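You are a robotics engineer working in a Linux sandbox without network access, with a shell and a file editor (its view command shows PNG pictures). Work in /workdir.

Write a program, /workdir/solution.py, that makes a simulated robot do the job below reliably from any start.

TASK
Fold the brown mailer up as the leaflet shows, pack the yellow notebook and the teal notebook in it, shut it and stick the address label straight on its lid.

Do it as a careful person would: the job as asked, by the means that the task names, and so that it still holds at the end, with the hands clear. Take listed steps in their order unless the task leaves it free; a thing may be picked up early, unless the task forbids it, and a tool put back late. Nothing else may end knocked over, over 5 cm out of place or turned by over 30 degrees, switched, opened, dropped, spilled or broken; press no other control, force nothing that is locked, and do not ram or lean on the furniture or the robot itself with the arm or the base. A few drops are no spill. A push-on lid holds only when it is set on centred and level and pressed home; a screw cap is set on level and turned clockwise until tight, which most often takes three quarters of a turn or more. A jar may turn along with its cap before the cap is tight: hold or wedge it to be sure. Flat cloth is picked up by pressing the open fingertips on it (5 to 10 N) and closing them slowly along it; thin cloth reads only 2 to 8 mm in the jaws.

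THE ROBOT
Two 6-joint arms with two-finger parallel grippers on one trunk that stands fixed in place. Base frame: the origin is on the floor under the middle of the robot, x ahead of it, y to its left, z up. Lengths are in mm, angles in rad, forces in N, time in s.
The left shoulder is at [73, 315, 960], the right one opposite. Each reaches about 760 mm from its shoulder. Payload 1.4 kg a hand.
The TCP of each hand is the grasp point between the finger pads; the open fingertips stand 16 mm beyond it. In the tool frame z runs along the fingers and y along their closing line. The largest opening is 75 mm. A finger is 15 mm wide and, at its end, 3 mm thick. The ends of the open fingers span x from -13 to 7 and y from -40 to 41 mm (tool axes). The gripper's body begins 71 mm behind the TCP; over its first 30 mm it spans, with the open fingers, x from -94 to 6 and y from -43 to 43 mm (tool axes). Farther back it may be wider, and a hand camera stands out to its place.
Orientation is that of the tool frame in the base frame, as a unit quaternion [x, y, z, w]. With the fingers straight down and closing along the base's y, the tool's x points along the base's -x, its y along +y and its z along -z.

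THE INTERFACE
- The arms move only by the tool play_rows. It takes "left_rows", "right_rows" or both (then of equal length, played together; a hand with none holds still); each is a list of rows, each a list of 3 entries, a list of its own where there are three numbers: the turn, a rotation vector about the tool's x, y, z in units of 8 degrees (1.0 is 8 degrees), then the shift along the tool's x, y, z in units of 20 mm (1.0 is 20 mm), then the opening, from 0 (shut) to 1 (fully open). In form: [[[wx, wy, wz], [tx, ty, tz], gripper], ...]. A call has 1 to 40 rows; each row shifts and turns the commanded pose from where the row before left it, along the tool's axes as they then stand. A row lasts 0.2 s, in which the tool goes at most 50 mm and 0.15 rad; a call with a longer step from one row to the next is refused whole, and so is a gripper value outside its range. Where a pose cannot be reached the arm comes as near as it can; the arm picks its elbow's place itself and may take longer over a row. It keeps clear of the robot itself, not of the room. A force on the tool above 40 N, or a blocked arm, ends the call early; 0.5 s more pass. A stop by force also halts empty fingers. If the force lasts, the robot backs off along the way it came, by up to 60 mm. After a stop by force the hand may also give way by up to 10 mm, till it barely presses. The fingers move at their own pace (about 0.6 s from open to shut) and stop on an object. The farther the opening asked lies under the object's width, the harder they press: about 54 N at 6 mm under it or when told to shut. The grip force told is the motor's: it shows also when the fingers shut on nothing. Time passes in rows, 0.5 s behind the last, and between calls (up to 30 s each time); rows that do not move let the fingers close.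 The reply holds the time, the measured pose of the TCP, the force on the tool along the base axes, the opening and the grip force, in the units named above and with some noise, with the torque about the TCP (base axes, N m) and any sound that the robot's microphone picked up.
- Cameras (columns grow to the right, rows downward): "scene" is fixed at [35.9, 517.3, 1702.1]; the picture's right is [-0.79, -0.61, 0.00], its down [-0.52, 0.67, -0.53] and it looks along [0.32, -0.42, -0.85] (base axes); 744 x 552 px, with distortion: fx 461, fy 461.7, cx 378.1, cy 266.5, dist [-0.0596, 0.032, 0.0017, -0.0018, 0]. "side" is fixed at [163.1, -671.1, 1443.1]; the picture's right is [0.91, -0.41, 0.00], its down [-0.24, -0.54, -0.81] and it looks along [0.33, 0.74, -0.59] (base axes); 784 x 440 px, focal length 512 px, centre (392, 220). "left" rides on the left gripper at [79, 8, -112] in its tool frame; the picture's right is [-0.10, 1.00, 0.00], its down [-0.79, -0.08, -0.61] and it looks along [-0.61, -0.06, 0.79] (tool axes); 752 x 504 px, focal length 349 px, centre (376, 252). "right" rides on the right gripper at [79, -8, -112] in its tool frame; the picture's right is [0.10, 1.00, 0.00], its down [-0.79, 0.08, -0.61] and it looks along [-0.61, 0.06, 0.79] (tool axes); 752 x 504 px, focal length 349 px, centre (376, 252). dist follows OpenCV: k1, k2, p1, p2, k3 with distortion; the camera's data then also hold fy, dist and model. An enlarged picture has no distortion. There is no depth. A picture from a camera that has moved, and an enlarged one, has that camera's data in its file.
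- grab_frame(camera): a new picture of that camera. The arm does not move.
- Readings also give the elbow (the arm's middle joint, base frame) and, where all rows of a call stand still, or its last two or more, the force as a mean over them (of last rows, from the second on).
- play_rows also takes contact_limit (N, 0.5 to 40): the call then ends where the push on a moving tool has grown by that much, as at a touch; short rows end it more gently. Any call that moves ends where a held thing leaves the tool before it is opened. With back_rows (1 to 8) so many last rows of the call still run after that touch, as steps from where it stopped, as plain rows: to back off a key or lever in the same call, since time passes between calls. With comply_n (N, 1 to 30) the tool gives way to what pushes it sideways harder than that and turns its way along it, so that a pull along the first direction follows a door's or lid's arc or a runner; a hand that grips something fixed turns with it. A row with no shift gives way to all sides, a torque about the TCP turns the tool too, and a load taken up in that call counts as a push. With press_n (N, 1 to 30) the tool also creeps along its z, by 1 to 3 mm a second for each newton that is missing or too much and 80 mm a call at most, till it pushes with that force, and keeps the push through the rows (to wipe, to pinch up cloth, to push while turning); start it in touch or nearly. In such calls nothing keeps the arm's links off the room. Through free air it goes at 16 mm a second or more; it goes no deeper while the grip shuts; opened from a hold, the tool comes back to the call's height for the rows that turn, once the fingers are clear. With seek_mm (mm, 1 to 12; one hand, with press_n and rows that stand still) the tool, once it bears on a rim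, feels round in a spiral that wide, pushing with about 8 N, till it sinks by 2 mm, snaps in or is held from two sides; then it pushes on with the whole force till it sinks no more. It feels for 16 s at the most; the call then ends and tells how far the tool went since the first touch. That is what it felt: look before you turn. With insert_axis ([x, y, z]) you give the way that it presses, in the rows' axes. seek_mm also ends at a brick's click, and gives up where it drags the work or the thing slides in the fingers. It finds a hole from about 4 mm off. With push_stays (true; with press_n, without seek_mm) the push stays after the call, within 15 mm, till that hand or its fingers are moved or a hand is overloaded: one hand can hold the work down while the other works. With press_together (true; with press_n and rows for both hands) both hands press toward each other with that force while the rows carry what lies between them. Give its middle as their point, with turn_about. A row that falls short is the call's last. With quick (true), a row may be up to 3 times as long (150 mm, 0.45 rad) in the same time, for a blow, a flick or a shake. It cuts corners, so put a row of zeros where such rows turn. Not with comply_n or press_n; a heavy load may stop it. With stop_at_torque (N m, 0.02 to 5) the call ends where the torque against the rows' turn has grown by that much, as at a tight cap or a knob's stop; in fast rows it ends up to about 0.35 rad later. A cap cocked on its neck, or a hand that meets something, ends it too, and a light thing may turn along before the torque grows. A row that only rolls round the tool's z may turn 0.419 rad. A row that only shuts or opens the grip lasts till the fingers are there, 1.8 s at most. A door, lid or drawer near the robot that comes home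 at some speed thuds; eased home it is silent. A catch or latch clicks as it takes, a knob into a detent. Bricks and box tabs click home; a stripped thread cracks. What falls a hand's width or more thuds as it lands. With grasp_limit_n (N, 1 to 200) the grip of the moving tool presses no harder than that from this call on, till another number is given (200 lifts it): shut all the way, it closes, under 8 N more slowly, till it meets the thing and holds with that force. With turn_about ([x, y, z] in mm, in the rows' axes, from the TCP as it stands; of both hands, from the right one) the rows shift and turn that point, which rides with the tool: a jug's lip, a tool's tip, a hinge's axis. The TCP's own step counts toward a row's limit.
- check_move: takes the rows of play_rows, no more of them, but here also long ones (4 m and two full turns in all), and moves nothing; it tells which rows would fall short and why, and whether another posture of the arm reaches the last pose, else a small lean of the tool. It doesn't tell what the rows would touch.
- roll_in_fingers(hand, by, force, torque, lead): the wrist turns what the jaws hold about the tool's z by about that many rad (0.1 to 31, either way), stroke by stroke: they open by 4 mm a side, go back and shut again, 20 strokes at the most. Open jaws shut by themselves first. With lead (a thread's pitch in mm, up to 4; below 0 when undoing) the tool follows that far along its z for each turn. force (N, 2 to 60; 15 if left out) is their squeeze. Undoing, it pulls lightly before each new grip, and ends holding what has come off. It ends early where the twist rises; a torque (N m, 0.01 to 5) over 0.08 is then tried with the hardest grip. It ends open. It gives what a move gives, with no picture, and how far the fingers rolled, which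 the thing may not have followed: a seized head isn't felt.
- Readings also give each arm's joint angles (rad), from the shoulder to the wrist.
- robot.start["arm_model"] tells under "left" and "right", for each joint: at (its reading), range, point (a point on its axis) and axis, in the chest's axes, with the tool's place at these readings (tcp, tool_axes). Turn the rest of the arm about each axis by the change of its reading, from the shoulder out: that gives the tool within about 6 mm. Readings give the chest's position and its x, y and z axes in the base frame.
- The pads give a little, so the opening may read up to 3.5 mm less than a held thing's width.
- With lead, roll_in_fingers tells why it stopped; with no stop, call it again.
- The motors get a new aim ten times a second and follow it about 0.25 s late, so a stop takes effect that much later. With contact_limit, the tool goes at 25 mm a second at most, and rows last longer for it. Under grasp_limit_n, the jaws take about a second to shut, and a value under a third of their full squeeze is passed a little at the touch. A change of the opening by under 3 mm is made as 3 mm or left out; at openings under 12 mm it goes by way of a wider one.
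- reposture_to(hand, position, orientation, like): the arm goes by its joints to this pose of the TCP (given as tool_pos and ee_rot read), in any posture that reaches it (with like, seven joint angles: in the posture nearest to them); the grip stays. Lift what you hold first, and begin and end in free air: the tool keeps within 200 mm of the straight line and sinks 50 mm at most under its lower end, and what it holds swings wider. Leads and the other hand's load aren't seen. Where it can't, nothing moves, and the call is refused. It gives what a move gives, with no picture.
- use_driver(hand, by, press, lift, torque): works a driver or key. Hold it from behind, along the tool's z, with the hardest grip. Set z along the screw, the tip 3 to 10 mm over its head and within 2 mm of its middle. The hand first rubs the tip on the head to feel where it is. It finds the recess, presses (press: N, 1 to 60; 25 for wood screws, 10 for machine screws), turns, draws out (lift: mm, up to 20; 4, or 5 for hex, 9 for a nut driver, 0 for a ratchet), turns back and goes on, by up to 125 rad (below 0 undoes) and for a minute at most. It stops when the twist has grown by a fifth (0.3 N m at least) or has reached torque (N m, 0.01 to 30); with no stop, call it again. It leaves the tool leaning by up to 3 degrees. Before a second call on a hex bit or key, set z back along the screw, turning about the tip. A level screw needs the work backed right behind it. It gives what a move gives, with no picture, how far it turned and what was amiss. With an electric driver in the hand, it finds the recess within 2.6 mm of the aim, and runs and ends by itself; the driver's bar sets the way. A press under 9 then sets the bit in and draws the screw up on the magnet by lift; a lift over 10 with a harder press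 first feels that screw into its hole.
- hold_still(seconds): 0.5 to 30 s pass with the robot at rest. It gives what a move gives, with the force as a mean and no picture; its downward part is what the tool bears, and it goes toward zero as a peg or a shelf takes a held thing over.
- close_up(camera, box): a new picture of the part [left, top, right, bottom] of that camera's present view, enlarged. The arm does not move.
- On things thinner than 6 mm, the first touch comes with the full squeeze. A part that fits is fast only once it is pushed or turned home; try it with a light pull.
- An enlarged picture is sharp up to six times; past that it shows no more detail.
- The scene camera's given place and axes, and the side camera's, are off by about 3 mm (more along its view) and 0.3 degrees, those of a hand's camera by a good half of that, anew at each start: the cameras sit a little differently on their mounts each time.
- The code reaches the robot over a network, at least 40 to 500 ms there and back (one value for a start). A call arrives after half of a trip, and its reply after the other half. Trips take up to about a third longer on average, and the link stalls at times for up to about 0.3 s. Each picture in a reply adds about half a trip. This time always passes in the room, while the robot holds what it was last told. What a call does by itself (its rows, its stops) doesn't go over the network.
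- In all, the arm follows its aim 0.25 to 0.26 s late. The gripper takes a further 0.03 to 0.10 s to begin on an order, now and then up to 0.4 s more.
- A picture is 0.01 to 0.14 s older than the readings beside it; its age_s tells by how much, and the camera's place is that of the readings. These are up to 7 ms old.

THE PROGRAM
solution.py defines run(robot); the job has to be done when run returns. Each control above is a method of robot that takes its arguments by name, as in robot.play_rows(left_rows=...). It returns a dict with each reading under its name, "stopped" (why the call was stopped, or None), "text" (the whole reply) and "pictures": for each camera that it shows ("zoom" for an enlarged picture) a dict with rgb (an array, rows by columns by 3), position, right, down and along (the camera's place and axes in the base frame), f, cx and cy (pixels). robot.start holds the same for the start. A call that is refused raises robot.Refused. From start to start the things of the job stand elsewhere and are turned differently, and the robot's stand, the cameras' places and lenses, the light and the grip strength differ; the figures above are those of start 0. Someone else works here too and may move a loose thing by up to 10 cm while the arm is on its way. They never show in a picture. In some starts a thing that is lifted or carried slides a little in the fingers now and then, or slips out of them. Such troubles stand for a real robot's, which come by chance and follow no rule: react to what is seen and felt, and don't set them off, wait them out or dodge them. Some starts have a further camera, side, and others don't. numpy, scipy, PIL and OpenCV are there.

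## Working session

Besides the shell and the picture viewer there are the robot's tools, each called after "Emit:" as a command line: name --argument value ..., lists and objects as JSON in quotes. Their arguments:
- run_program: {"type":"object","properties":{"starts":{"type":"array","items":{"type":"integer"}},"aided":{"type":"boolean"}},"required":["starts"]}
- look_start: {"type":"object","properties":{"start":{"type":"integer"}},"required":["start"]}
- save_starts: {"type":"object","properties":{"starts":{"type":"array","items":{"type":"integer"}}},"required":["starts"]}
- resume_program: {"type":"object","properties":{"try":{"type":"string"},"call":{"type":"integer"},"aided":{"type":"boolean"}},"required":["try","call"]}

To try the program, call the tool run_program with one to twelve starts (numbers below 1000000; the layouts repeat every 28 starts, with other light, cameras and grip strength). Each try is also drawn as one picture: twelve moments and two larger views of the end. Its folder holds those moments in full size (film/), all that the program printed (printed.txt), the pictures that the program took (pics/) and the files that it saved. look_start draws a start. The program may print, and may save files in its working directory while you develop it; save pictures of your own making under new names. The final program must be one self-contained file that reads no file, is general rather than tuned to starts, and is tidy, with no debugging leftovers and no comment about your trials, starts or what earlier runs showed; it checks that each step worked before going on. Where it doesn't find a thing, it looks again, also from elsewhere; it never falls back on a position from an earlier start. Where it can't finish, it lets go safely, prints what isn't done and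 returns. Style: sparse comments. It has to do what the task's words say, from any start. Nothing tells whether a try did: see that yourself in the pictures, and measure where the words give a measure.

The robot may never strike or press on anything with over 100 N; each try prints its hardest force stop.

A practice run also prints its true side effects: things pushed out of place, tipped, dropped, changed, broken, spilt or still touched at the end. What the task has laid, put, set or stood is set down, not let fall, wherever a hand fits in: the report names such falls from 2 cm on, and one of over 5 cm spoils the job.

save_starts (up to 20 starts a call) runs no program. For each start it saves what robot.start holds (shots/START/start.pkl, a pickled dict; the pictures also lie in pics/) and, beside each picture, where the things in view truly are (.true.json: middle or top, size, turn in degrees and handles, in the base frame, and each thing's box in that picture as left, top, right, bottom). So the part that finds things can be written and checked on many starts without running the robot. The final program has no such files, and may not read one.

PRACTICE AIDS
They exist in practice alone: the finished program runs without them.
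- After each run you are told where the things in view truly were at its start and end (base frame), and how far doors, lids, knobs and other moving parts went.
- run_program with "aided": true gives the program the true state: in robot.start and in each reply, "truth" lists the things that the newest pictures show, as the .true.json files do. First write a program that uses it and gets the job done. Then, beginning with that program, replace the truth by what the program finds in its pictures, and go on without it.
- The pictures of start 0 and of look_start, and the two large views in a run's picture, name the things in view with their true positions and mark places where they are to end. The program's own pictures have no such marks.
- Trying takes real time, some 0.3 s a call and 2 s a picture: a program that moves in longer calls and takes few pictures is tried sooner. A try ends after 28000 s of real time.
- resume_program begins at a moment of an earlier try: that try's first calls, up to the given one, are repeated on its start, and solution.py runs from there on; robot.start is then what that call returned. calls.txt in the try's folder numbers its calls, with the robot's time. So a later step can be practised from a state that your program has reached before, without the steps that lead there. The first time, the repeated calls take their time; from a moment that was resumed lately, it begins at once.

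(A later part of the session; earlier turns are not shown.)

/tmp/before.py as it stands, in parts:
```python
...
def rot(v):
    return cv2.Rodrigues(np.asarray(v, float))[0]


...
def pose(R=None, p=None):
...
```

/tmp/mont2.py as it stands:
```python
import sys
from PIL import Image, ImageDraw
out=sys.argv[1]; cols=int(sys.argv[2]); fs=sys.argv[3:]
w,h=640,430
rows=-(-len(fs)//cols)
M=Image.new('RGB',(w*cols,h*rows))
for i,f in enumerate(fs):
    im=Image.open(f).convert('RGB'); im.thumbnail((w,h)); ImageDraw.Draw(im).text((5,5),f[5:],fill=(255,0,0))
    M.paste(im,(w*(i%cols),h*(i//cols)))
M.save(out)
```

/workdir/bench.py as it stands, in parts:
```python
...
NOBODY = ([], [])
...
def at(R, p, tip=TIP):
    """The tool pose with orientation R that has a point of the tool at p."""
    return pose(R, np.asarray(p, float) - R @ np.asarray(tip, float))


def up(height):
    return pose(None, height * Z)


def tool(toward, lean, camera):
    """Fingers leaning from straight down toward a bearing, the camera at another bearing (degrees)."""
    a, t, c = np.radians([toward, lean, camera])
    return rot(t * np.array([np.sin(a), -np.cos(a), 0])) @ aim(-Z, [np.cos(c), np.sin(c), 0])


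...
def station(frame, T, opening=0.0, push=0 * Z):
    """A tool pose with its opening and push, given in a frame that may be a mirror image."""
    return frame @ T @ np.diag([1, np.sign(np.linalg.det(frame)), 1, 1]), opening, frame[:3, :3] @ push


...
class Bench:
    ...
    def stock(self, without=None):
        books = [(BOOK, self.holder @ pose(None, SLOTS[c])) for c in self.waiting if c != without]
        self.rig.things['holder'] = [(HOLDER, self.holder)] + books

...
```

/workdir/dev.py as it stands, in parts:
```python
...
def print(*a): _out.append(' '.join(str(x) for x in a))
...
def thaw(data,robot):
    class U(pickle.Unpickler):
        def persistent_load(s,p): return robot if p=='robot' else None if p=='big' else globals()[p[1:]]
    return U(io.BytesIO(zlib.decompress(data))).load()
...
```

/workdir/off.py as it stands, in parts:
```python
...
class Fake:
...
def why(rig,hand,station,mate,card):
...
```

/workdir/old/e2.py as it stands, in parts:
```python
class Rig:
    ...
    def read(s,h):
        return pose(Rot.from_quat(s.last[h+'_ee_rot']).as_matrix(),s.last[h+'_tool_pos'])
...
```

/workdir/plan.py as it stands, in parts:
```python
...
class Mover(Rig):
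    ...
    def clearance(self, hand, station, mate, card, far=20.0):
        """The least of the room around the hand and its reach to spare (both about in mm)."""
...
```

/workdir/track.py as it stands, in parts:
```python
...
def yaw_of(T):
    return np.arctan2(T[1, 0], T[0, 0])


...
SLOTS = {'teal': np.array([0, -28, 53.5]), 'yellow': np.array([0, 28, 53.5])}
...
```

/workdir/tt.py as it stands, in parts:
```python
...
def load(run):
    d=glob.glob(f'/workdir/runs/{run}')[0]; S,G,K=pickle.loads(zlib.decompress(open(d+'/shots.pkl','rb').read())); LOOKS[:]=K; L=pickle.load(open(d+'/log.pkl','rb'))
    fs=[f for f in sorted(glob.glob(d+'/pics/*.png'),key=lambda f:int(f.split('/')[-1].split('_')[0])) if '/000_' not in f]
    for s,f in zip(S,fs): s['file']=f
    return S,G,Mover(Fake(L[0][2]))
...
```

```bash
cd /workdir && grep -h "holder\|label held\|^fit\|packed\|gripped \[\|above \[" runs/076_start*/notes.txt | grep -v "^fit" | cut -c1-170 | head -150
```

```text
found notebook holder #54 [364.  405.  761.5] 0.0 [0.93] teal [4.5 1.8 0. ] yellow [5.5 1.8 0. ]
found notebook holder #57 [361.  404.  761.5] 0.0 [0.91, 0.94] teal [1.5 0.8 0. ] yellow [2.5 0.8 0. ]
found notebook holder #90 [358.  399.  761.5] -1.1 [0.84] teal [-2.  -4.2  0. ] yellow [ 0.1 -4.2  0. ]
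found notebook holder #92 [356.  402.  761.5] -1.1 [0.83, 0.86] teal [-4.  -1.3  0. ] yellow [-1.9 -1.2  0. ]
found notebook holder #361 [361.1 406.  761.5] 0.0 [0.98] teal [1.6 2.9 0. ] yellow [2.5 2.9 0. ]
found notebook holder #363 [360.1 404.  761.5] 1.1 [0.96, 0.98] teal [1.1 0.8 0. ] yellow [1.  0.8 0. ]
gripped [-370.3  -42.2   53.5] tilt89 #366 B=(400.2,4.1,-90.8)  |l e=[ 2.4 -2.7 -2.7] F=[-0.2 -0.4  2. ] w=7
above [  5.2  15.1 103.5] tilt130 #369 B=(400.0,3.9,-90.6)  |l e=[1.5 2.2 1. ] F=[-0.6 -1.2  1.4] w=7
packed teal 1.0
found notebook holder #388 [355.9 399.  761.5] 2.3 [0.98] yellow [-3.9 -4.1  0. ]
found notebook holder #390 [358.9 400.  761.5] 1.1 [0.96, 0.98] yellow [-0.2 -3.2  0. ]
gripped [-424.8  -50.5   53.5] tilt90 #393 B=(411.2,3.1,-89.7)  |l e=[ 0.7 -0.5 -1.2] F=[-0.   0.1  0.4] w=7
above [  1.5  11.8 105.5] tilt129 #395 B=(411.1,3.2,-90.0)  |l e=[-0.7 -1.5 -3.5] F=[-0.2  1.  -0.1] w=7
packed yellow 0.7182387
found label held #520 [427.    4.5 862. ] -90.0 [0.71] err [ 2.6  1.4 -3. ] -0.0
found notebook holder #53 [477.8 281.  761.5] 13.1 [0.84] teal [-5.3 -1.8  0. ] yellow [-4.  -1.6  0. ]
found notebook holder #55 [478.3 283.2 761.5] 14.3 [0.83, 0.6] teal [-3.8  0.3  0. ] yellow [-3.6  0.5  0. ]
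found notebook holder #335 [481.5 286.1 761.5] 14.3 [0.97] teal [0.  2.3 0. ] yellow [0.2 2.5 0. ]
found notebook holder #337 [479.8 284.5 761.5] 14.3 [0.97, 0.66] teal [-2.   1.2  0. ] yellow [-1.8  1.4  0. ]
gripped [-330.4   86.7   53.5] tilt90 #340 B=(396.7,-72.9,-91.1)  |l e=[ 0.8 -1.8 -2.4] F=[ 0.2 -0.5  1.7] w=6
above [ 1.8 10.7 96.5] tilt129 #342 B=(397.0,-73.1,-91.0)  |l e=[-3.8 -0.7 -4.7] F=[ 0.2  0.5 -0.3] w=6
packed teal 1.0
found notebook holder #359 [478.1 283.3 761.5] 14.3 [0.95] yellow [-3.7  0.6  0. ]
found notebook holder #361 [478.1 283.1 761.5] 14.3 [0.95, 0.67] yellow [-3.8  0.5  0. ]
gripped [-384.    71.7   53.5] tilt90 #364 B=(398.5,-72.9,-90.8)  |l e=[ 0.4 -1.6 -1.6] F=[ 0.1 -0.   0.3] w=6
above [  1.   11.6 101.5] tilt129 #366 B=(398.3,-73.1,-90.9)  |l e=[-4.7 -0.9 -6.8] F=[ 0.4  0.3 -0.1] w=6
packed yellow 0.99223274
found label held #495 [405.8 -76.6 859.2] -91.7 [0.98] err [ 1.2  1.6 -0.8] -0.7
found notebook holder #56 [548.4 222.4 761.5] -9.7 [0.92] teal [-1.3 -1.7  0. ] yellow [-0.7 -1.4  0. ]
found notebook holder #58 [548.6 223.4 761.5] -9.7 [0.92, 0.84] teal [-1.2 -0.7  0. ] yellow [-0.6 -0.4  0. ]
found notebook holder #96 [548.8 223.2 761.5] -8.6 [0.86] teal [-0.4 -0.9  0. ] yellow [-0.9 -0.6  0. ]
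found notebook holder #98 [549.5 223.1 761.5] -8.6 [0.86, 0.96] teal [ 0.3 -0.8  0. ] yellow [-0.2 -0.5  0. ]
found notebook holder #391 [546.5 223.6 761.5] -9.7 [0.99] teal [-3.4 -0.9  0. ] yellow [-2.8 -0.6  0. ]
found notebook holder #393 [547.6 224.4 761.5] -9.7 [0.97, 0.78] teal [-2.4  0.1  0. ] yellow [-1.8  0.4  0. ]
gripped [-283.5  145.1   53.5] tilt90 #396 B=(396.1,-86.4,-90.6)  |l e=[-0.6 -1.2 -3.7] F=[-0.3 -0.9  2.1] w=7
above [ 2.9  6.8 96.5] tilt129 #398 B=(396.5,-86.6,-90.4)  |l e=[-3.7 -2.3 -6.3] F=[ 0.6  1.3 -1.2] w=7
packed teal 1.0
found notebook holder #413 [546.7 223.9 761.5] -9.7 [0.99] yellow [-2.6 -0.2  0. ]
found notebook holder #415 [547.  223.8 761.5] -10.0 [0.99, 0.75] yellow [-2.2 -0.3  0. ]
gripped [-335.9  154.4   53.5] tilt90 #418 B=(399.3,-87.4,-89.8)  |l e=[-0.2 -1.7 -4.7] F=[ 0.  -0.9  2.3] w=7
above [ -1.5   8.3 104.5] tilt129 #420 B=(399.0,-87.3,-89.9)  |l e=[-6.2 -2.7 -7.2] F=[-0.4 -0.9  1.3] w=7
packed yellow 0.71428573
found label held #549 [411.8 -89.6 863.2] -92.1 [0.82] err [ 2.5  0.6 -0.8] -0.3
found notebook holder #52 [472.1 325.2 761.5] 32.3 [0.64] teal [0.7 0.  0. ] yellow [1.1 0.3 0. ]
found notebook holder #54 [470.5 324.1 761.5] 32.3 [0.64, 0.97] teal [-1.2  0.   0. ] yellow [-0.8  0.3  0. ]
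found notebook holder #319 [470.1 326.2 761.5] 32.3 [0.58] teal [-0.4  1.9  0. ] yellow [-0.   2.2  0. ]
found notebook holder #321 [471.2 325.8 761.5] 32.0 [0.58, 0.77] teal [0.2 1.1 0. ] yellow [0.8 1.3 0. ]
gripped [-344.3   81.2   53.5] tilt90 #324 B=(398.2,-43.2,-91.0)  |l e=[-0.3 -1.6 -2.9] F=[-0.2 -0.7  2. ] w=7
above [-1.   9.2 98.5] tilt129 #326 B=(398.5,-43.2,-90.8)  |l e=[-3.1 -1.8 -3. ] F=[-0.1  0.3  0.4] w=6
packed teal 1.0
found notebook holder #342 [470.4 323.5 761.5] 32.0 [0.77] yellow [-1.  -0.2  0. ]
found notebook holder #344 [469.5 323.6 761.5] 32.0 [0.77, 0.89] yellow [-1.8  0.3  0. ]
gripped [-393.4   52.4   53.5] tilt90 #347 B=(400.0,-43.8,-90.7)  |l e=[-0.1 -1.2 -2.7] F=[ 0.1 -0.4  1.5] w=6
above [ -1.8   6.7 104.5] tilt129 #349 B=(400.4,-43.7,-90.5)  |l e=[-6.3 -3.1 -5.4] F=[ 0.3  0.4 -0.3] w=6
packed yellow 0.7640013
found label held #478 [407.  -45.2 859.2] -91.4 [0.84] err [ 3.9  1.9 -3.8] -0.5
found notebook holder #55 [459.5 243.3 761.5] 22.9 [0.78] teal [-0.3 -1.2  0. ] yellow [-0.6 -0.4  0. ]
found notebook holder #57 [462.6 243.5 761.5] 22.9 [0.78, 0.74] teal [ 2.7 -2.2  0. ] yellow [ 2.4 -1.4  0. ]
found notebook holder #371 [463.2 264.2 761.5] 16.9 [0.72] teal [2.6 1.  0. ] yellow [1.4 1.  0. ]
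found notebook holder #373 [459.5 262.5 761.5] 15.4 [0.79, 0.96] teal [-2.1  0.4  0. ] yellow [-2.   0.4  0. ]
gripped [-252.7   67.6   53.5] tilt90 #376 B=(398.6,-15.6,-90.6)  |l e=[-1. -1. -2.] F=[-0.1 -0.1  0.9] w=7
above [ 1.   8.2 96.5] tilt129 #378 B=(398.8,-15.7,-90.5)  |l e=[-3.4 -2.9 -5. ] F=[ 1.3  3.1 -3.3] w=6
packed teal 0.9992317
found notebook holder #395 [435.  254.1 761.5] 11.7 [0.7] yellow [-25.8  -3.    0. ]
found notebook holder #397 [459.2 262.3 761.5] 14.3 [0.76, 0.97] yellow [-1.8  0.2  0. ]
gripped [-305.8   50.2   53.5] tilt90 #400 B=(402.3,-16.2,-90.0)  |l e=[-0.2 -1.2 -2. ] F=[-0.1 -0.3  1.2] w=7
above [  0.2  10.1 107.5] tilt129 #402 B=(402.2,-16.3,-90.0)  |l e=[-4.8 -1.  -2.6] F=[ 0.6  1.5 -1.3] w=7
packed yellow 0.71428573
found label held #530 [424.5 -17.8 859. ] -90.0 [0.51] err [ 7.   0.6 -7. ] -0.1
found notebook holder #56 [465.6 371.2 761.5] -12.0 [0.98] teal [-0.5  1.4  0. ] yellow [-1.   2.1  0. ]
found notebook holder #58 [465.2 369.2 761.5] -12.0 [0.96, 0.76] teal [-0.5 -0.6  0. ] yellow [-1.   0.1  0. ]
found notebook holder #318 [468.  367.6 761.5] -12.0 [0.86] teal [ 2.5 -1.6  0. ] yellow [ 2.  -0.9  0. ]
found notebook holder #320 [466.8 367.9 761.5] -12.0 [0.86, 0.89] teal [ 1.3 -1.5  0. ] yellow [ 0.8 -0.8  0. ]
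gripped [-330.1   64.1   53.5] tilt90 #323 B=(402.8,11.2,-89.0)  |l e=[-0.4 -0.8 -2.4] F=[-0.  -0.2  0.8] w=6
above [ 0.7  7.9 98.5] tilt129 #325 B=(402.8,11.3,-89.0)  |l e=[-2.3 -1.8 -4.4] F=[ 0.7  1.5 -0.7] w=6
packed teal 0.99417746
found notebook holder #341 [465.1 369.3 761.5] -12.0 [0.99] yellow [-1.2  0.2  0. ]
found notebook holder #343 [465.  368.5 761.5] -12.0 [0.99, 0.98] yellow [-1.1 -0.7  0. ]
gripped [-383.6   78.4   53.5] tilt90 #346 B=(406.1,10.3,-88.2)  |l e=[-0.2  1.2 -2.9] F=[-0.  -0.2  0.5] w=6
above [  1.4  10.1 107.5] tilt129 #348 B=(405.9,10.2,-88.2)  |l e=[-3.1 -0.  -4.4] F=[-0.1  0.9  0.1] w=6
packed yellow 0.74279666
found label held #477 [417.3   8.3 860.1] -88.2 [0.89] err [ 2.1 -0.9 -1.9] -0.2
found notebook holder #56 [326.1 406.5 761.5] -36.0 [0.98] teal [-6.3  1.3  0. ] yellow [-6.   0.7  0. ]
found notebook holder #58 [325.3 402.1 761.5] -36.0 [0.98, 0.99] teal [-4.3 -2.7  0. ] yellow [-4.  -3.3  0. ]
found notebook holder #93 [327.  399.4 761.5] -33.7 [0.85] teal [-0.4 -3.9  0. ] yellow [-2.3 -4.5  0. ]
found notebook holder #95 [326.1 399.9 761.5] -34.9 [0.85, 0.93] teal [-1.9 -4.   0. ] yellow [-2.7 -4.6  0. ]
found notebook holder #366 [327.8 399.6 761.5] -34.9 [0.98] teal [-0.3 -3.3  0. ] yellow [-1.1 -3.9  0. ]
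found notebook holder #368 [324.8 400.5 761.5] -36.0 [0.98, 0.84] teal [-3.8 -4.3  0. ] yellow [-3.5 -4.9  0. ]
gripped [-350.7  -78.6   53.5] tilt90 #371 B=(402.5,30.1,-88.0)  |l e=[-0.3 -0.1 -3.4] F=[ 0.2 -0.9  3.5] w=6
above [-0.7 12.5 91.5] tilt129 #373 B=(402.5,30.1,-88.0)  |l e=[-3.6 -2.5 -5.4] F=[-0.3 -0.4  1.7] w=6
packed teal 1.0
found notebook holder #389 [322.7 400.4 761.5] -36.0 [0.98] yellow [-4.9 -4.8  0. ]
found notebook holder #391 [321.9 401.  761.5] -36.0 [0.98, 0.99] yellow [-5.9 -4.8  0. ]
gripped [-392.3  -46.7   53.5] tilt90 #394 B=(403.7,31.0,-87.8)  |l e=[-0.8 -0.8 -2.5] F=[0.3 0.  1.4] w=6
above [  4.6   8.8 108.5] tilt130 #396 B=(403.5,31.1,-88.1)  |l e=[-1.8 -1.5 -1.6] F=[ 0.1  1.2 -0.7] w=6
packed yellow 1.0
found label held #528 [407.1  28.7 860.8] -88.9 [0.0] err [-58.8 339.6  25.8] 5.1
found label held #551 [421.   25.  851.5] -90.5 [0.54] err [ 4.1  0.9 -5.5] -0.5
found notebook holder #54 [634.3 404.1 761.5] -19.1 [0.85] teal [-0.4  0.6  0. ] yellow [-0.9  0.3  0. ]
found notebook holder #55 [634.3 404.1 761.5] -18.0 [0.85, 0.85] teal [0.2 0.6 0. ] yellow [-1.4  0.3  0. ]
found notebook holder #331 [635.5 404.7 761.5] -19.1 [0.96] teal [0.6 1.6 0. ] yellow [0.1 1.3 0. ]
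found notebook holder #333 [633.4 404.5 761.5] -20.3 [0.91, 0.96] teal [-2.   0.6  0. ] yellow [-1.3  0.4  0. ]
gripped [-391.5  220.1   53.5] tilt90 #336 B=(399.0,-10.2,-90.6)  |l e=[ 0.9 -1.6 -3. ] F=[ 0.  -0.7  1.3] w=7
above [ 0.1  9.6 92.5] tilt129 #338 B=(398.7,-10.1,-90.6)  |l e=[-3.4 -3.3 -8.8] F=[ 0.9  0.9 -0.5] w=7
packed teal 1.0
found notebook holder #356 [630.7 401.9 761.5] -20.3 [0.98] yellow [-2.9 -3.   0. ]
found notebook holder #357 [630.7 401.9 761.5] -20.3 [0.98, 0.98] yellow [-2.9 -3.   0. ]
gripped [-434.3  242.1   53.5] tilt90 #360 B=(402.3,-10.4,-89.6)  |l e=[ 1.1 -1.4 -2.8] F=[ 0.3 -0.5  0.5] w=7
above [  5.5  16.7 111.5] tilt130 #363 B=(402.4,-10.4,-89.7)  |l e=[2.8 3.2 2.6] F=[-1.2 -0.9  1.4] w=7
packed yellow 1.0
found label held #492 [419.3 -15.8 861.7] -89.4 [0.83] err [ 1.3 -0.3 -1.3] -0.5
found notebook holder #57 [377.7 263.  761.5] 4.9 [0.84] teal [-0.2 -2.6  0. ] yellow [-0.1 -2.8  0. ]
found notebook holder #59 [379.5 265.2 761.5] 4.9 [0.82, 0.58] teal [ 1.8 -0.6  0. ] yellow [ 1.9 -0.8  0. ]
found notebook holder #96 [381.  264.3 761.5] 4.9 [0.62] teal [ 3.2 -1.6  0. ] yellow [ 3.3 -1.8  0. ]
found notebook holder #98 [378.7 264.1 761.5] 6.0 [0.6, 0.92] teal [ 1.4 -1.6  0. ] yellow [ 0.4 -1.8  0. ]
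found notebook holder #404 [375.6 263.8 761.5] 3.7 [0.93] teal [-2.7 -1.6  0. ] yellow [-1.5 -1.8  0. ]
found notebook holder #406 [377.8 262.  761.5] 3.7 [0.92, 0.45] teal [-0.7 -3.6  0. ] yellow [ 0.6 -3.8  0. ]
gripped [-305.7  -24.9   53.5] tilt91 #409 B=(399.1,-71.4,-90.9)  |l e=[-1.3 -1.4 -0.5] F=[0.3 0.  0.2] w=7
above [ 0.8 10.1 97.5] tilt129 #411 B=(398.9,-71.4,-91.0)  |l e=[-4.6 -1.8 -4.1] F=[ 0.7  1.6 -0.3] w=7
packed teal 0.8409296
found notebook holder #427 [375.7 259.9 761.5] 2.6 [0.98] yellow [-0.9 -4.8  0. ]
found notebook holder #429 [380.  260.3 761.5] 8.3 [0.95, 0.91] yellow [ 0.1 -4.8  0. ]
gripped [-360.3  -32.5   53.5] tilt90 #432 B=(403.1,-71.4,-90.9)  |l e=[ 0.8 -0.3 -0.2] F=[ 0.3  0.1 -0.1] w=7
above [ -2.8  10.7 104.5] tilt129 #434 B=(402.9,-71.4,-91.0)  |l e=[-3.6 -2.6 -5. ] F=[0.4 1.  0.3] w=7
packed yellow 0.76207733
found label held #590 [409.6  -3.3 860.3] -71.3 [0.86] err [ 3.1  0.  -1.7] 0.8
found notebook holder #55 [507.8 295.6 761.5] -13.1 [0.85] teal [-0.4 -4.1  0. ] yellow [-0.5 -4.7  0. ]
found notebook holder #57 [509.4 298.2 761.5] -13.1 [0.84, 0.98] teal [ 0.6 -1.3  0. ] yellow [ 0.5 -1.8  0. ]
found notebook holder #339 [513.1 300.4 761.5] -14.3 [0.98] teal [3.  1.8 0. ] yellow [4.1 1.3 0. ]
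found notebook holder #341 [510.9 300.  761.5] -14.3 [0.94, 0.96] teal [0.9 0.9 0. ] yellow [2.  0.4 0. ]
gripped [-284.4  100.1   53.5] tilt89 #344 B=(399.5,-11.4,-90.7)  |l e=[-0.2 -1.7 -3.9] F=[-0.3 -0.9  2.4] w=7
above [-1.3 14.6 99.5] tilt130 #348 B=(399.5,-11.4,-90.7)  |l e=[-0.2  0.2 -0.2] F=[-0.3 -0.2  0.1] w=7
packed teal 0.993736
found notebook holder #367 [506.3 294.  761.5] -12.0 [0.98] yellow [-3.2 -6.8  0. ]
found notebook holder #369 [508.  299.6 761.5] -14.3 [1.0, 0.98] yellow [-1.7 -1.   0. ]
gripped [-338.8  104.7   53.5] tilt90 #372 B=(407.2,-11.7,-90.7)  |l e=[ 1.5  0.3 -2.1] F=[-0.3 -0.7  1.3] w=7
above [ -1.5  10.3 106.5] tilt129 #374 B=(407.3,-11.7,-90.7)  |l e=[-3.  -2.3 -4.6] F=[ 0.2  0.7 -0.2] w=7
packed yellow 0.7482143
found label held #501 [422.3 -14.6 854. ] -91.6 [0.65] err [ 5.2  0.2 -4. ] 0.3
found notebook holder #54 [499.8 446.  761.5] -20.3 [0.99] teal [-2.7  2.2  0. ] yellow [-2.4  1.9  0. ]
found notebook holder #57 [502.3 447.2 761.5] -19.1 [0.96, 0.95] teal [-0.1  4.2  0. ] yellow [-0.9  3.9  0. ]
found notebook holder #54 [412.7 334.6 761.5] -19.1 [0.97] teal [-2.7 -1.5  0. ] yellow [-3.  -1.8  0. ]
found notebook holder #56 [414.6 337.1 761.5] -20.3 [0.96, 0.78] teal [-2.2  1.4  0. ] yellow [-1.4  1.1  0. ]
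found notebook holder #92 [418.2 334.7 761.5] -20.3 [0.85] teal [2.  0.4 0. ] yellow [2.7 0.1 0. ]
found notebook holder #94 [419.1 334.4 761.5] -20.3 [0.84, 0.95] teal [3.  0.4 0. ] yellow [3.7 0.1 0. ]
found notebook holder #379 [417.9 333.8 761.5] -19.1 [0.85] teal [ 2.5 -0.6  0. ] yellow [ 2.1 -0.9  0. ]
found notebook holder #381 [419.6 338.5 761.5] -20.3 [0.84, 0.8] teal [2.  4.4 0. ] yellow [2.7 4.1 0. ]
gripped [-324.9    5.2   53.5] tilt89 #384 B=(400.3,-12.3,-90.7)  |l e=[ 2.1 -0.2 -1.9] F=[-0.5 -0.2  0.7] w=7
above [ -4.   12.2 100.5] tilt129 #386 B=(400.3,-12.3,-90.7)  |l e=[-3.9  1.1 -2.7] F=[0.4 0.4 0.6] w=7
packed teal 0.7714286
```

```bash
cd /workdir && cat off.py | head -150; cat /tmp/st2.py; for d in runs/076_start*; do n=${d#*start}; echo -n "$n:L$((n%28)) "; done; cat solid.py
```

```text
"""off.py layouts [last step] : dry run with true places; env F = slice of frames to draw, V = views, Q = quiet"""
import sys,os,pickle,glob,json,mk,builtins,ut
from draw import *
exec(mk.source('st.py',None)); print=builtins.print
Arm.bent=lambda a:a.goal if a.goal is not None else a.true()
class Fake:
    Refused=Exception
    def __init__(s,start): s.start=start; s.r=dict(start,stopped=None,text=''); s.r.pop('truth',None); s.T={}; s.n=0; s.truth={}
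    def play_rows(s,**k):
        r=s.r=dict(s.r); s.n+=1
        for h in HANDS:
            T=s.T.setdefault(h,Chain(h).fk(np.delete(r[h+'_joint angles'],2)))
            for w,t,g in k.get(h+'_rows',[]):
                if np.linalg.norm(t)*20>50.01 or np.linalg.norm(w)*np.radians(8)>.1501: print('  !! ROW TOO LONG',h)
                if not 0<=g<=1: print('  !! BAD OPENING',g)
                T=T@pose(rot(np.radians(8)*np.array(w)),20*np.array(t)); r[h+'_gripper_width']=75*g
            s.T[h]=T; r[h+'_joint angles']=np.insert(PL[h][0] if h in PL else Chain(h).ik(T)[0],2,0)
        r['heard']='click'; r['right_grasp_force']=3; r['t']+=.7+.2*len(k.get('left_rows') or k.get('right_rows')); return r
    def hold_still(s,seconds): s.r['t']+=seconds; return s.r
OVER=block((-30,30),(-42.5,-19),(72.5,74.5),3)
JOB=[]; PL={}; CM={}; WORST={}; BAD={}; FILM=[]
_drive=Rig.drive
def drive(rig,plans,*a,**k):
    for h in HANDS: PL.setdefault(h,(rig[h].q,rig[h].grip))
    n=len(next(iter(plans.values())))
    for i in range((n-1)%2,n,2):
        for h in plans: PL[h]=plans[h][i][:2]
        S={h:rig.body(h,*PL[h]) for h in HANDS}
        for h in plans: CM[h]=rig[h].command(plans[h][i][0],plans[h][i][2],0)
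        C={h:hand_solids(rig[h],CM.get(h,rig[h].cmd),PL[h][1],whole=True) for h in HANDS}
        v={'hands':(gap(S['left'],S['right'],9),5),'cmd hands':(gap(C['left'],C['right'],9),3),'cmd stand':(min(gap(C[h][:17],STAND,9) for h in plans),3),'cmd margin':(min(100*rig[h].margin(CM[h]) for h in plans),1)}
        for h in plans:
            v.update({f'{h} {n}':(gap(S[h][:17],p,9),2) for n,p in rig.things.items() if n!='mailer'})
            v.update({h+' wall':(rig.wall-corners(S[h])[:,1].max(),-1.5),h+' table':(lowest(S[h])-760,-.9),h+' slack':(100*rig[h].slack(rig[h].true(PL[h][0]+rig[h].sag(PL[h][0]))),2)})
        if JOB and not getattr(JOB[0],'taking_now',0):
          if JOB[0].feeder is not None:
            O=[(OVER,JOB[0].feeder)]
            v.update({h+' overhang':(gap(S[h][:17]+S[h][20:],O,30),14) for h in plans}); v['mailer overhang']=(gap(rig.things.get('mailer',[]),O,30),10)
        for n,(x,lim) in v.items():
            if x<lim:
                if x<WORST.get(n,99): BAD[n]=(S,rig.things.get('mailer',[]))
                WORST[n]=round(float(min(x,WORST.get(n,99))),1)
    return _drive(rig,plans,*a,**k)
Rig.drive=drive
def note(s,tag,*h):
    if WORST: print('   ',tag,'!!',WORST); WORST.clear()
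    if tag!='end': FILM.append((tag,{h:s.rig.body(h) for h in HANDS},s.rig.things['mailer']+s.rig.things['holder']+s.rig.things['feeder'],s.B))
def shot(tag,S,M,B,view): return draw([(S['left'][:17]+S['left'][20:],(200,120,90)),(S['right'][:17]+S['right'][20:],(110,190,110)),(M,(110,160,215))],B,view,title=tag)
def why(rig,hand,station,mate,card):
    a=rig[hand]; T=inv(a.stand(a.errors))@station[0]; q=a.ik(T)[0]-a.errors[:6]; m=np.minimum(q-a.LO,a.HI-q)
    real,told=rig.bodies(hand,station)
    v={f'j{m.argmin()+1}':100*m.min(),'reach':100*(q[2]-.55) if a.ik(T)[1]<0 else -31-a.ik(T)[1]}
    v.update({n:gap(real[:17]+real[20:],p) for n,p in rig.things.items() if n!='mailer'})
    v.update(mate=gap(real[:17]+real[20:],mate[0]),cmdmate=gap(told[:19],mate[1][:19]),cmdstand=gap(told[:17],STAND),self=gap(told[:13],told[17:20]),table=lowest(real[8:17])-755,wall=rig.wall-corners(real)[:,1].max(),
        twist=200*(.42-np.linalg.norm(rotvec(real[8][1][:3,:3].T@told[8][1][:3,:3]))))
    if station[2][2]<-3: v['rim']=apply(station[0],TIP)[0]-rig.rim-6
    for c in card: v['card '+[k for k in CARD if CARD[k] is c[0]][0]]=5+2*gap(real[:17],[c])
    return {k:round(float(x)) for k,x in v.items() if x<9}
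_fit=Mover.fit
def fit(rig,hand,make,best,spread):
    mark,x=_fit(rig,hand,make,best,spread)
    w=[why(rig,hand,*m) for m in make(*x)]
    if any(w): print('    why',hand,x,w)
    return mark,x
_way=Mover.way_to
def way_to(rig,hand,T,opening,margin=14.,n=0):
    t=time.time(); w=_way(rig,hand,T,opening,margin,n)
    if w is None:
        a=rig[hand]; out=[]
        for q in (a.q,a.joints_for(T)):
            p=rig.body(hand,q,opening); m=p[:17]+p[20:]
            v={n:gap(m,x) for n,x in rig.things.items()}; v.update(mate=gap(m,rig.body(other(hand))),own=gap(p[:13],p[17:20]),floor=lowest(m)-rig.floor,depth=rig.depth-corners(m)[:,0].max())
            out.append((np.round(q,2).tolist(),{k:round(x) for k,x in v.items() if x<20}))
        print('    no way',hand,margin,round(time.time()-t),*out); BAD['way']=({hand:rig.body(hand,a.joints_for(T),opening),other(hand):rig.body(other(hand))},sum(rig.things.values(),[]))
    return w
Mover.way_to=way_to
RIMS={}
def places(n):
    t=ut.truth(n); a,b=(np.array(t[c+' notebook']['centre'][:2]) for c in ('teal','yellow')); l=t['address label']
    return true_state(t)[0],flat_pose(*(a+b)/2,np.arctan2(*(b-a)[::-1])-np.pi/2),flat_pose(*l['centre'][:2],np.radians(l['yaw']))
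class Dry(Dev):
    note=note; told=told_label=found=glanced=lambda *a:''
    def begin(s,what,attempt): s.note('end'); print(f"== {what} {attempt} #{s.rig.robot.n} t={s.rig.reply['t']:.0f} cpu={time.process_time()-s.cpu:.0f}")
    def survey(s):
        rig=s.rig; s.B,s.holder,s.feeder=places(s.layout); s.update(); s.stock(); rig.things['feeder']=[(p,s.feeder) for p in FEEDER]; rig.things['label']=[(OVERHANG,s.feeder)]; s.widen(rig.things['mailer']); rig.clear(); s.widen(rig.things['holder'])
        views=[s.eyes.shoot(c) for c in s.eyes.offsets]
        s.depth=max(s.depth,corners(rig.things['mailer'])[:,0].max()+10); rig.floor=TABLE; rig.rim=RIMS.get(s.layout) or table_edge(views)
        rig.depth=max(s.depth+25,s.holder[0,3]+125,s.feeder[0,3]+60); print('rim',rig.rim,'wall',round(rig.wall))
    def find(s,what,marks,T,views,*sight):
        hand=HANDS[int(T[1,3]<0)]; s.rig.park(other(hand)); v=s.eyes.regard(hand,T,marks,(),*sight); share=v.share(apply(T,np.vstack([P for *_,P in marks])))
        if share<.9: print('    share',what,share)
        return T
    def track(s,views,shift,ranges):
        t=s.tracker(views,s.B,shift,ranges); t.spread=np.diag(t.foresee(views[0])[1]); t.count=t.foresee(views[0])[0]; return 1,t
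    def looked(s,q,fit,views,sure):
        if fit.count<60: print('    few edges',fit.count)
        views.append(views[0]); fit.spread=np.eye(len(fit.spread))*.01
    def approach(s,*a): s.wary=False; Job.approach(s,*a)
    def check_grip(s,h): pass
    def carry(s,way):
        g=min(gap(card_solids(B,s.angles),[(OVER,s.feeder)],30) for B in [s.B]+list(way))
        if g<14: print('    carry overhang',round(g,1))
        Job.carry(s,way)
    def take_label(s,*a): s.taking_now=1; Job.take_label(s,*a)
    def let_go(s): raise SystemError
def dry(n,last=99):
    start=ut.start(n); PL.clear(); CM.clear(); FILM.clear(); job=Dry(Fake(start)); job.layout=n; job.cpu=time.process_time(); JOB[:]=[job]
    try:
        for k,step in enumerate(job.steps()):
            if k<=last: job.step(*step)
        job.begin('END',0)
    except (Stuck,SystemError) as e: print('STUCK',e,' '.join(re.findall(r'line \d+, in (\w+)',traceback.format_exc())[2:-3]))
    return job
if __name__=='__main__':
    Mover.fit=fit; Eyes.shoot=lambda e,c,*a:e.preview(c); polish=lambda v,m,T,*a:(1,T); likeness=lambda *a:1
    if os.environ.get('Q'): print=lambda *a:None if str(a[0]) in('fit','packed','resync') else builtins.print(*a,flush=True)
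    for n in eval('['+sys.argv[1]+']'):
        print('########',n); job=dry(n,int(sys.argv[2]) if len(sys.argv)>2 else 99)
    V=eval(os.environ.get('V','[(-60,25),(0,0),(-90,89)]'))
    if 'F' in os.environ: sheet([shot(*f,v) for f in eval('FILM['+os.environ['F']+']') for v in V],max(3,len(V)) if len(V)>1 else 4)
    elif BAD: sheet([shot(n,*b,job.B,v) for n,b in list(BAD.items())[:3] for v in V])
import sys,os; sys.path.insert(0,'/workdir'); os.chdir('/workdir')
src=open('off.py').read().split("if __name__=='__main__':")[0]
exec(src)
Eyes.shoot=lambda e,c,*a:e.preview(c)
n=8; start=ut.start(n); job=Dry(Fake(start)); job.layout=n; job.cpu=0; JOB[:]=[job]; job.survey()
job.angles.update(front=90,back=90,lid=5,tuck=60)
for x in (385,400,427):
  for y in (120,90,60,30,0,-45):
    job.B=placed(np.array([x,y,270.])); T,o,p=job.shut_way(91,35,-10,11)
    print(x,y,[round(job.rig.clearance('right',s,NOBODY,[],16)) for s in ((T,o,p),(up(15)@T,o,0*Z),(up(40)@T,o,0*Z),(up(70)@T,o,0*Z))], why(job.rig,'right',(up(70)@T,o,0*Z),NOBODY,[]))
124443:L11 140340:L4 21758:L2 276533:L5 28054:L26 339402:L14 420006:L6 565664:L8 65663:L3 707071:L15 848493:L9 8995:L7 

class Solid:
    """A convex body: its faces, and points along its edges. Card can slip between points that are over 3 mm apart."""

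    def __init__(self, corners, step=9.0):
        corners = np.asarray(corners, float)
        hull = ConvexHull(corners)
        self.corners = corners[hull.vertices]
        self.faces = np.unique(np.round(hull.equations, 4), axis=0)
        points = [self.corners]
        for i, (tri, near) in enumerate(zip(hull.simplices, hull.neighbors)):
            for k, j in enumerate(near):
                if j > i and hull.equations[i, :3] @ hull.equations[j, :3] < 0.999:
                    a, b = corners[np.delete(tri, k)]
                    points.append(np.linspace(a, b, int(np.linalg.norm(b - a) / step) + 2)[1:-1])
        self.points = np.vstack(points)
        self.centre = (corners.min(0) + corners.max(0)) / 2
        self.radius = np.linalg.norm(corners - self.centre, axis=1).max()

    def distance(self, P):
        return (P @ self.faces[:, :3].T + self.faces[:, 3]).max(-1)


def block(xs, ys, zs, step=14.0):
    return Solid([(x, y, z) for x in xs for y in ys for z in zs], step)


def drum(a, b, r):
    a, b = np.array(a, float), np.array(b, float)
    u = unit(np.cross(b - a, [0.3, 0.5, 0.8]))
    v = np.cross(unit(b - a), u)
    return Solid([p + r * (u * np.cos(t) + v * np.sin(t)) for p in (a, b) for t in np.arange(10) * np.pi / 5], 12)


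def _finger(s):
    cuts = [(16, -6, 3.0), (-12, -31, 6.5), (-45, -64, 20.5), (-56, -93, 23.5), (-70, -93, 23.5)]
    return [Solid([(x, s * y, z) for z, x0, t in pair for x in (x0, 6.5) for y in (0, t)], 3) for pair in zip(cuts, cuts[1:])]


FINGERS = {s: _finger(s) for s in (1, -1)}
PALM = [block((-94, 6.5), (-43, 43), (-92, -64), 3), drum((-44, 0, -92), (-44, 0, -200), 31), block((-94, -70), (-15, 15), (-111, -92), 3)]
CAMERA = {s: [block((70, 101), (8 * s - 13, 8 * s + 13), (-139, -106), 3), block((-16, 72), (8 * s - 6, 8 * s + 6), (-131, -119), 3)] for s in (1, -1)}
WRIST = [drum((280, 0, 250), (358, 0, 250), 36), drum((265, -38, 324), (265, 38, 324), 36), block((265, 345), (-32, 32), (260, 345), 25)]
FOREARM = block((10, 250), (-32, 32), (285, 358), 25)
UPPER_ARM = [block((-15, 55), (-35, 35), (0, 264), 40), drum((20, -64, 264), (20, 64, 264), 58), drum((20, -55, 0), (20, 55, 0), 60)]


def hand_solids(arm, T, opening, q=None, whole=False):
    """The arm with its hand at true pose T, as (solid, pose) pairs: 8 of the fingers, 5 of palm and camera, 4 of wrist and
    forearm and, if whole, 3 of the upper arm."""
    parts = [(f, T @ pose(None, [0, s * 37.5 * opening, 0])) for s in (1, -1) for f in FINGERS[s]]
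    parts += [(p, T) for p in PALM + CAMERA[arm.s]]
    links = arm.links(arm.ik(T)[0] if q is None else q)
    at = pose(None, arm.base)
    parts += [(w, links[3] @ at) for w in WRIST] + [(FOREARM, links[2] @ at)]
    return parts + [(u, links[1] @ at) for u in UPPER_ARM if whole]


def gap(first, second, far=40.0):
    """About the least distance between two sets of (solid, pose); far if it is more than that."""
    if not first or not second:
        return far
    ca, cb = (np.array([T[:3, :3] @ s.centre + T[:3, 3] for s, T in parts]) for parts in (first, second))
    apart = np.linalg.norm(ca[:, None] - cb, axis=2) - np.add.outer([s.radius for s, _ in first], [s.radius for s, _ in second])
    for k in np.argsort(apart, axis=None):
        i, j = divmod(k, len(second))
        if apart[i, j] >= far:
            break
        (a, A), (b, B) = first[i], second[j]
        D = inv(B) @ A
        far = min(far, b.distance(apply(D, a.points)).min(), a.distance(apply(inv(D), b.points)).min())
    return far


def corners(parts):
    return np.vstack([apply(T, solid.corners) for solid, T in parts])


def lowest(parts):
    return corners(parts)[:, 2].min()


CARD = {k: Solid([p + d * Z for p in v[3] for d in (-1.5, 1.5)], 6) for k, v in PANELS.items()}


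def card_solids(B, angles, skip=()):
    return [(CARD[k], T) for k, T in panel_poses(B, angles).items() if k not in skip]


STAND = [(block((-100, 160), (-420, 420), (740, 893), 30), np.eye(4))]
```

```bash
cd /workdir && ls runs/076_start565664/ck_* && grep -n "^fit\|^==" runs/076_start565664/notes.txt | sed -n 28,60p && cat > /tmp/p8.py <<'E'
import sys,os; sys.path.insert(0,'/workdir'); os.chdir('/workdir')
src=open('off.py').read().split("if __name__=='__main__':")[0]
exec(src)
d='runs/076_start565664'
L=pickle.load(open(d+'/log.pkl','rb'))
job,n,truth=thaw(open(sorted(glob.glob(d+'/ck_8_*'))[0],'rb').read(),Fake(L[0][2]))
rig=job.rig; print(job.waiting,job.holder[:3,3],np.degrees(yaw_of(job.holder)),'wall',rig.wall,'depth',rig.depth, np.round(rig['left'].errors,3))
grip = lambda slant: at(tool(0, slant, 180), [0, 0, 23])
H0=job.holder
for d in ((0,0,0),(5,0,0),(10,0,0),(0,8,0),(10,8,0),(0,0,5),(0,0,-5)):
    job.holder=pose(None,[d[0],d[1],0])@H0@pose(rot(Z*np.radians(d[2]))); job.stock('yellow')
    book=job.holder @ pose(rot(Z * np.pi * (job.holder[0, 0] < 0)), SLOTS['yellow'])
    for slant in (20,35,45):
        print(d,slant,[(round(rig.clearance('left',s,NOBODY,[])),why(rig,'left',s,NOBODY,[])) for s in [station(up(r)@book,grip(slant),.45) for r in (105,0)]])
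E
python /tmp/p8.py
```

```text
runs/076_start565664/ck_0_64.pkl
runs/076_start565664/ck_10_408.pkl
runs/076_start565664/ck_11_436.pkl
runs/076_start565664/ck_12_454.pkl
runs/076_start565664/ck_13_477.pkl
runs/076_start565664/ck_14_513.pkl
runs/076_start565664/ck_16_526.pkl
runs/076_start565664/ck_1_101.pkl
runs/076_start565664/ck_2_156.pkl
runs/076_start565664/ck_3_185.pkl
runs/076_start565664/ck_4_208.pkl
runs/076_start565664/ck_5_262.pkl
runs/076_start565664/ck_6_284.pkl
runs/076_start565664/ck_7_329.pkl
runs/076_start565664/ck_8_353.pkl
runs/076_start565664/ck_9_379.pkl
182:fit left [44.1] 20.0
197:== fold a wing of the lid 0 #379 t=954 real=1169 cpu=82
199:fit right [-41.9  -9.2  49.6  31.5 257.4] 20.0
209:== fold a wing of the lid 0 #408 t=1051 real=1312 cpu=104
211:fit left [-44.4 -12.6  79.6  39.8 290.8] 14.4
221:== bend the tuck flap 0 #436 t=1131 real=1420 cpu=109
223:fit left [-39.    1.2  77.8  39.9 320.4] 14.6
228:== shut the lid 0 #454 t=1186 real=1493 cpu=115
229:fit right [ 18.5 -12.1  34.7] 14.1
247:== stick the label on 0 #477 t=1243 real=1574 cpu=119
250:fit right [ 19.  -14.3  37.2] 14.0
257:fit left [-63.3  18.6  -1.1  40.7 246.8] 20.0
264:fit left [-10.3  20.1 -14.5  34.6 320.7] 20.0
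268:== smooth the label down 0 #513 t=1345 real=1741 cpu=130
270:fit left [15.] 20.0
275:== END 0 #527 t=1386 real=1783 cpu=132
['yellow'] [633.4 404.5 761.5] -20.291831180523307 wall 614.1026195789328 depth 759.2850114612047 [ 0.   0.  -0.  -0.   0.1  0.  -0.  -0.  -0.  -2.1 -4.8 -2.3  0.  -0.  -0.  -2.  -2.6 -2.1]
(0, 0, 0) 20 [(-60, {'j4': 7, 'reach': -108}), (-60, {'reach': -74})]
(0, 0, 0) 35 [(-60, {'reach': -52}), (15, {})]
(0, 0, 0) 45 [(20, {}), (20, {})]
(5, 0, 0) 20 [(-62, {'j4': 7, 'reach': -113}), (-60, {'reach': -79})]
(5, 0, 0) 35 [(-60, {'reach': -57}), (7, {'reach': 7})]
(5, 0, 0) 45 [(14, {}), (20, {})]
(10, 0, 0) 20 [(-66, {'j4': 8, 'reach': -117}), (-60, {'reach': -83})]
(10, 0, 0) 35 [(-60, {'reach': -61}), (-35, {'reach': -5})]
(10, 0, 0) 45 [(5, {'reach': 5}), (20, {})]
(0, 8, 0) 20 [(-60, {'j4': 7, 'reach': -110}), (-60, {'reach': -76})]
(0, 8, 0) 35 [(-60, {'reach': -55}), (11, {})]
(0, 8, 0) 45 [(16, {}), (20, {})]
(10, 8, 0) 20 [(-68, {'j4': 8, 'reach': -119}), (-60, {'reach': -85})]
(10, 8, 0) 35 [(-60, {'reach': -64}), (-45, {'reach': -15})]
(10, 8, 0) 45 [(-32, {'reach': -2}), (20, {})]
(0, 0, 5) 20 [(-60, {'j4': 8, 'reach': -104}), (-60, {'reach': -70})]
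(0, 0, 5) 35 [(-60, {'reach': -46}), (20, {})]
(0, 0, 5) 45 [(20, {}), (20, {})]
(0, 0, -5) 20 [(-61, {'j4': 6, 'reach': -112}), (-60, {'reach': -78})]
(0, 0, -5) 35 [(-60, {'reach': -60}), (-31, {'reach': -1})]
(0, 0, -5) 45 [(2, {'reach': 2}), (20, {})]
```

```bash
cd /workdir && mkdir -p old/ctx21 && cp core.py model.py vis.py arm.py solid.py plan.py track.py sight.py bench.py fold.py job.py dev.py st.py off.py old/ctx21/ && cat > /tmp/lh.py <<'E'
import sys,os,re,glob,pickle,zlib
os.chdir('/workdir')
out=[]
for d in sorted(glob.glob('runs/076_start*'))+glob.glob('runs/077_start*'):
    ns=[int(x) for x in re.findall(r'found label held #(\d+)',open(d+'/notes.txt').read())]
    if not ns: continue
    S,G,K=pickle.loads(zlib.decompress(open(d+'/shots.pkl','rb').read()))
    fs=[f for f in sorted(glob.glob(d+'/pics/*.png'),key=lambda f:int(f.split('/')[-1].split('_')[0])) if '/000_' not in f]
    for s,f in zip(S,fs):
        if s['n']==ns[-1]: out.append(f)
print(' '.join(out))
E
python /tmp/mont2.py /tmp/m1.png 3 runs/079_start287261/pics/526_left.png $(python /tmp/lh.py | cut -d' ' -f1-11)
```

```text
(no output)
```

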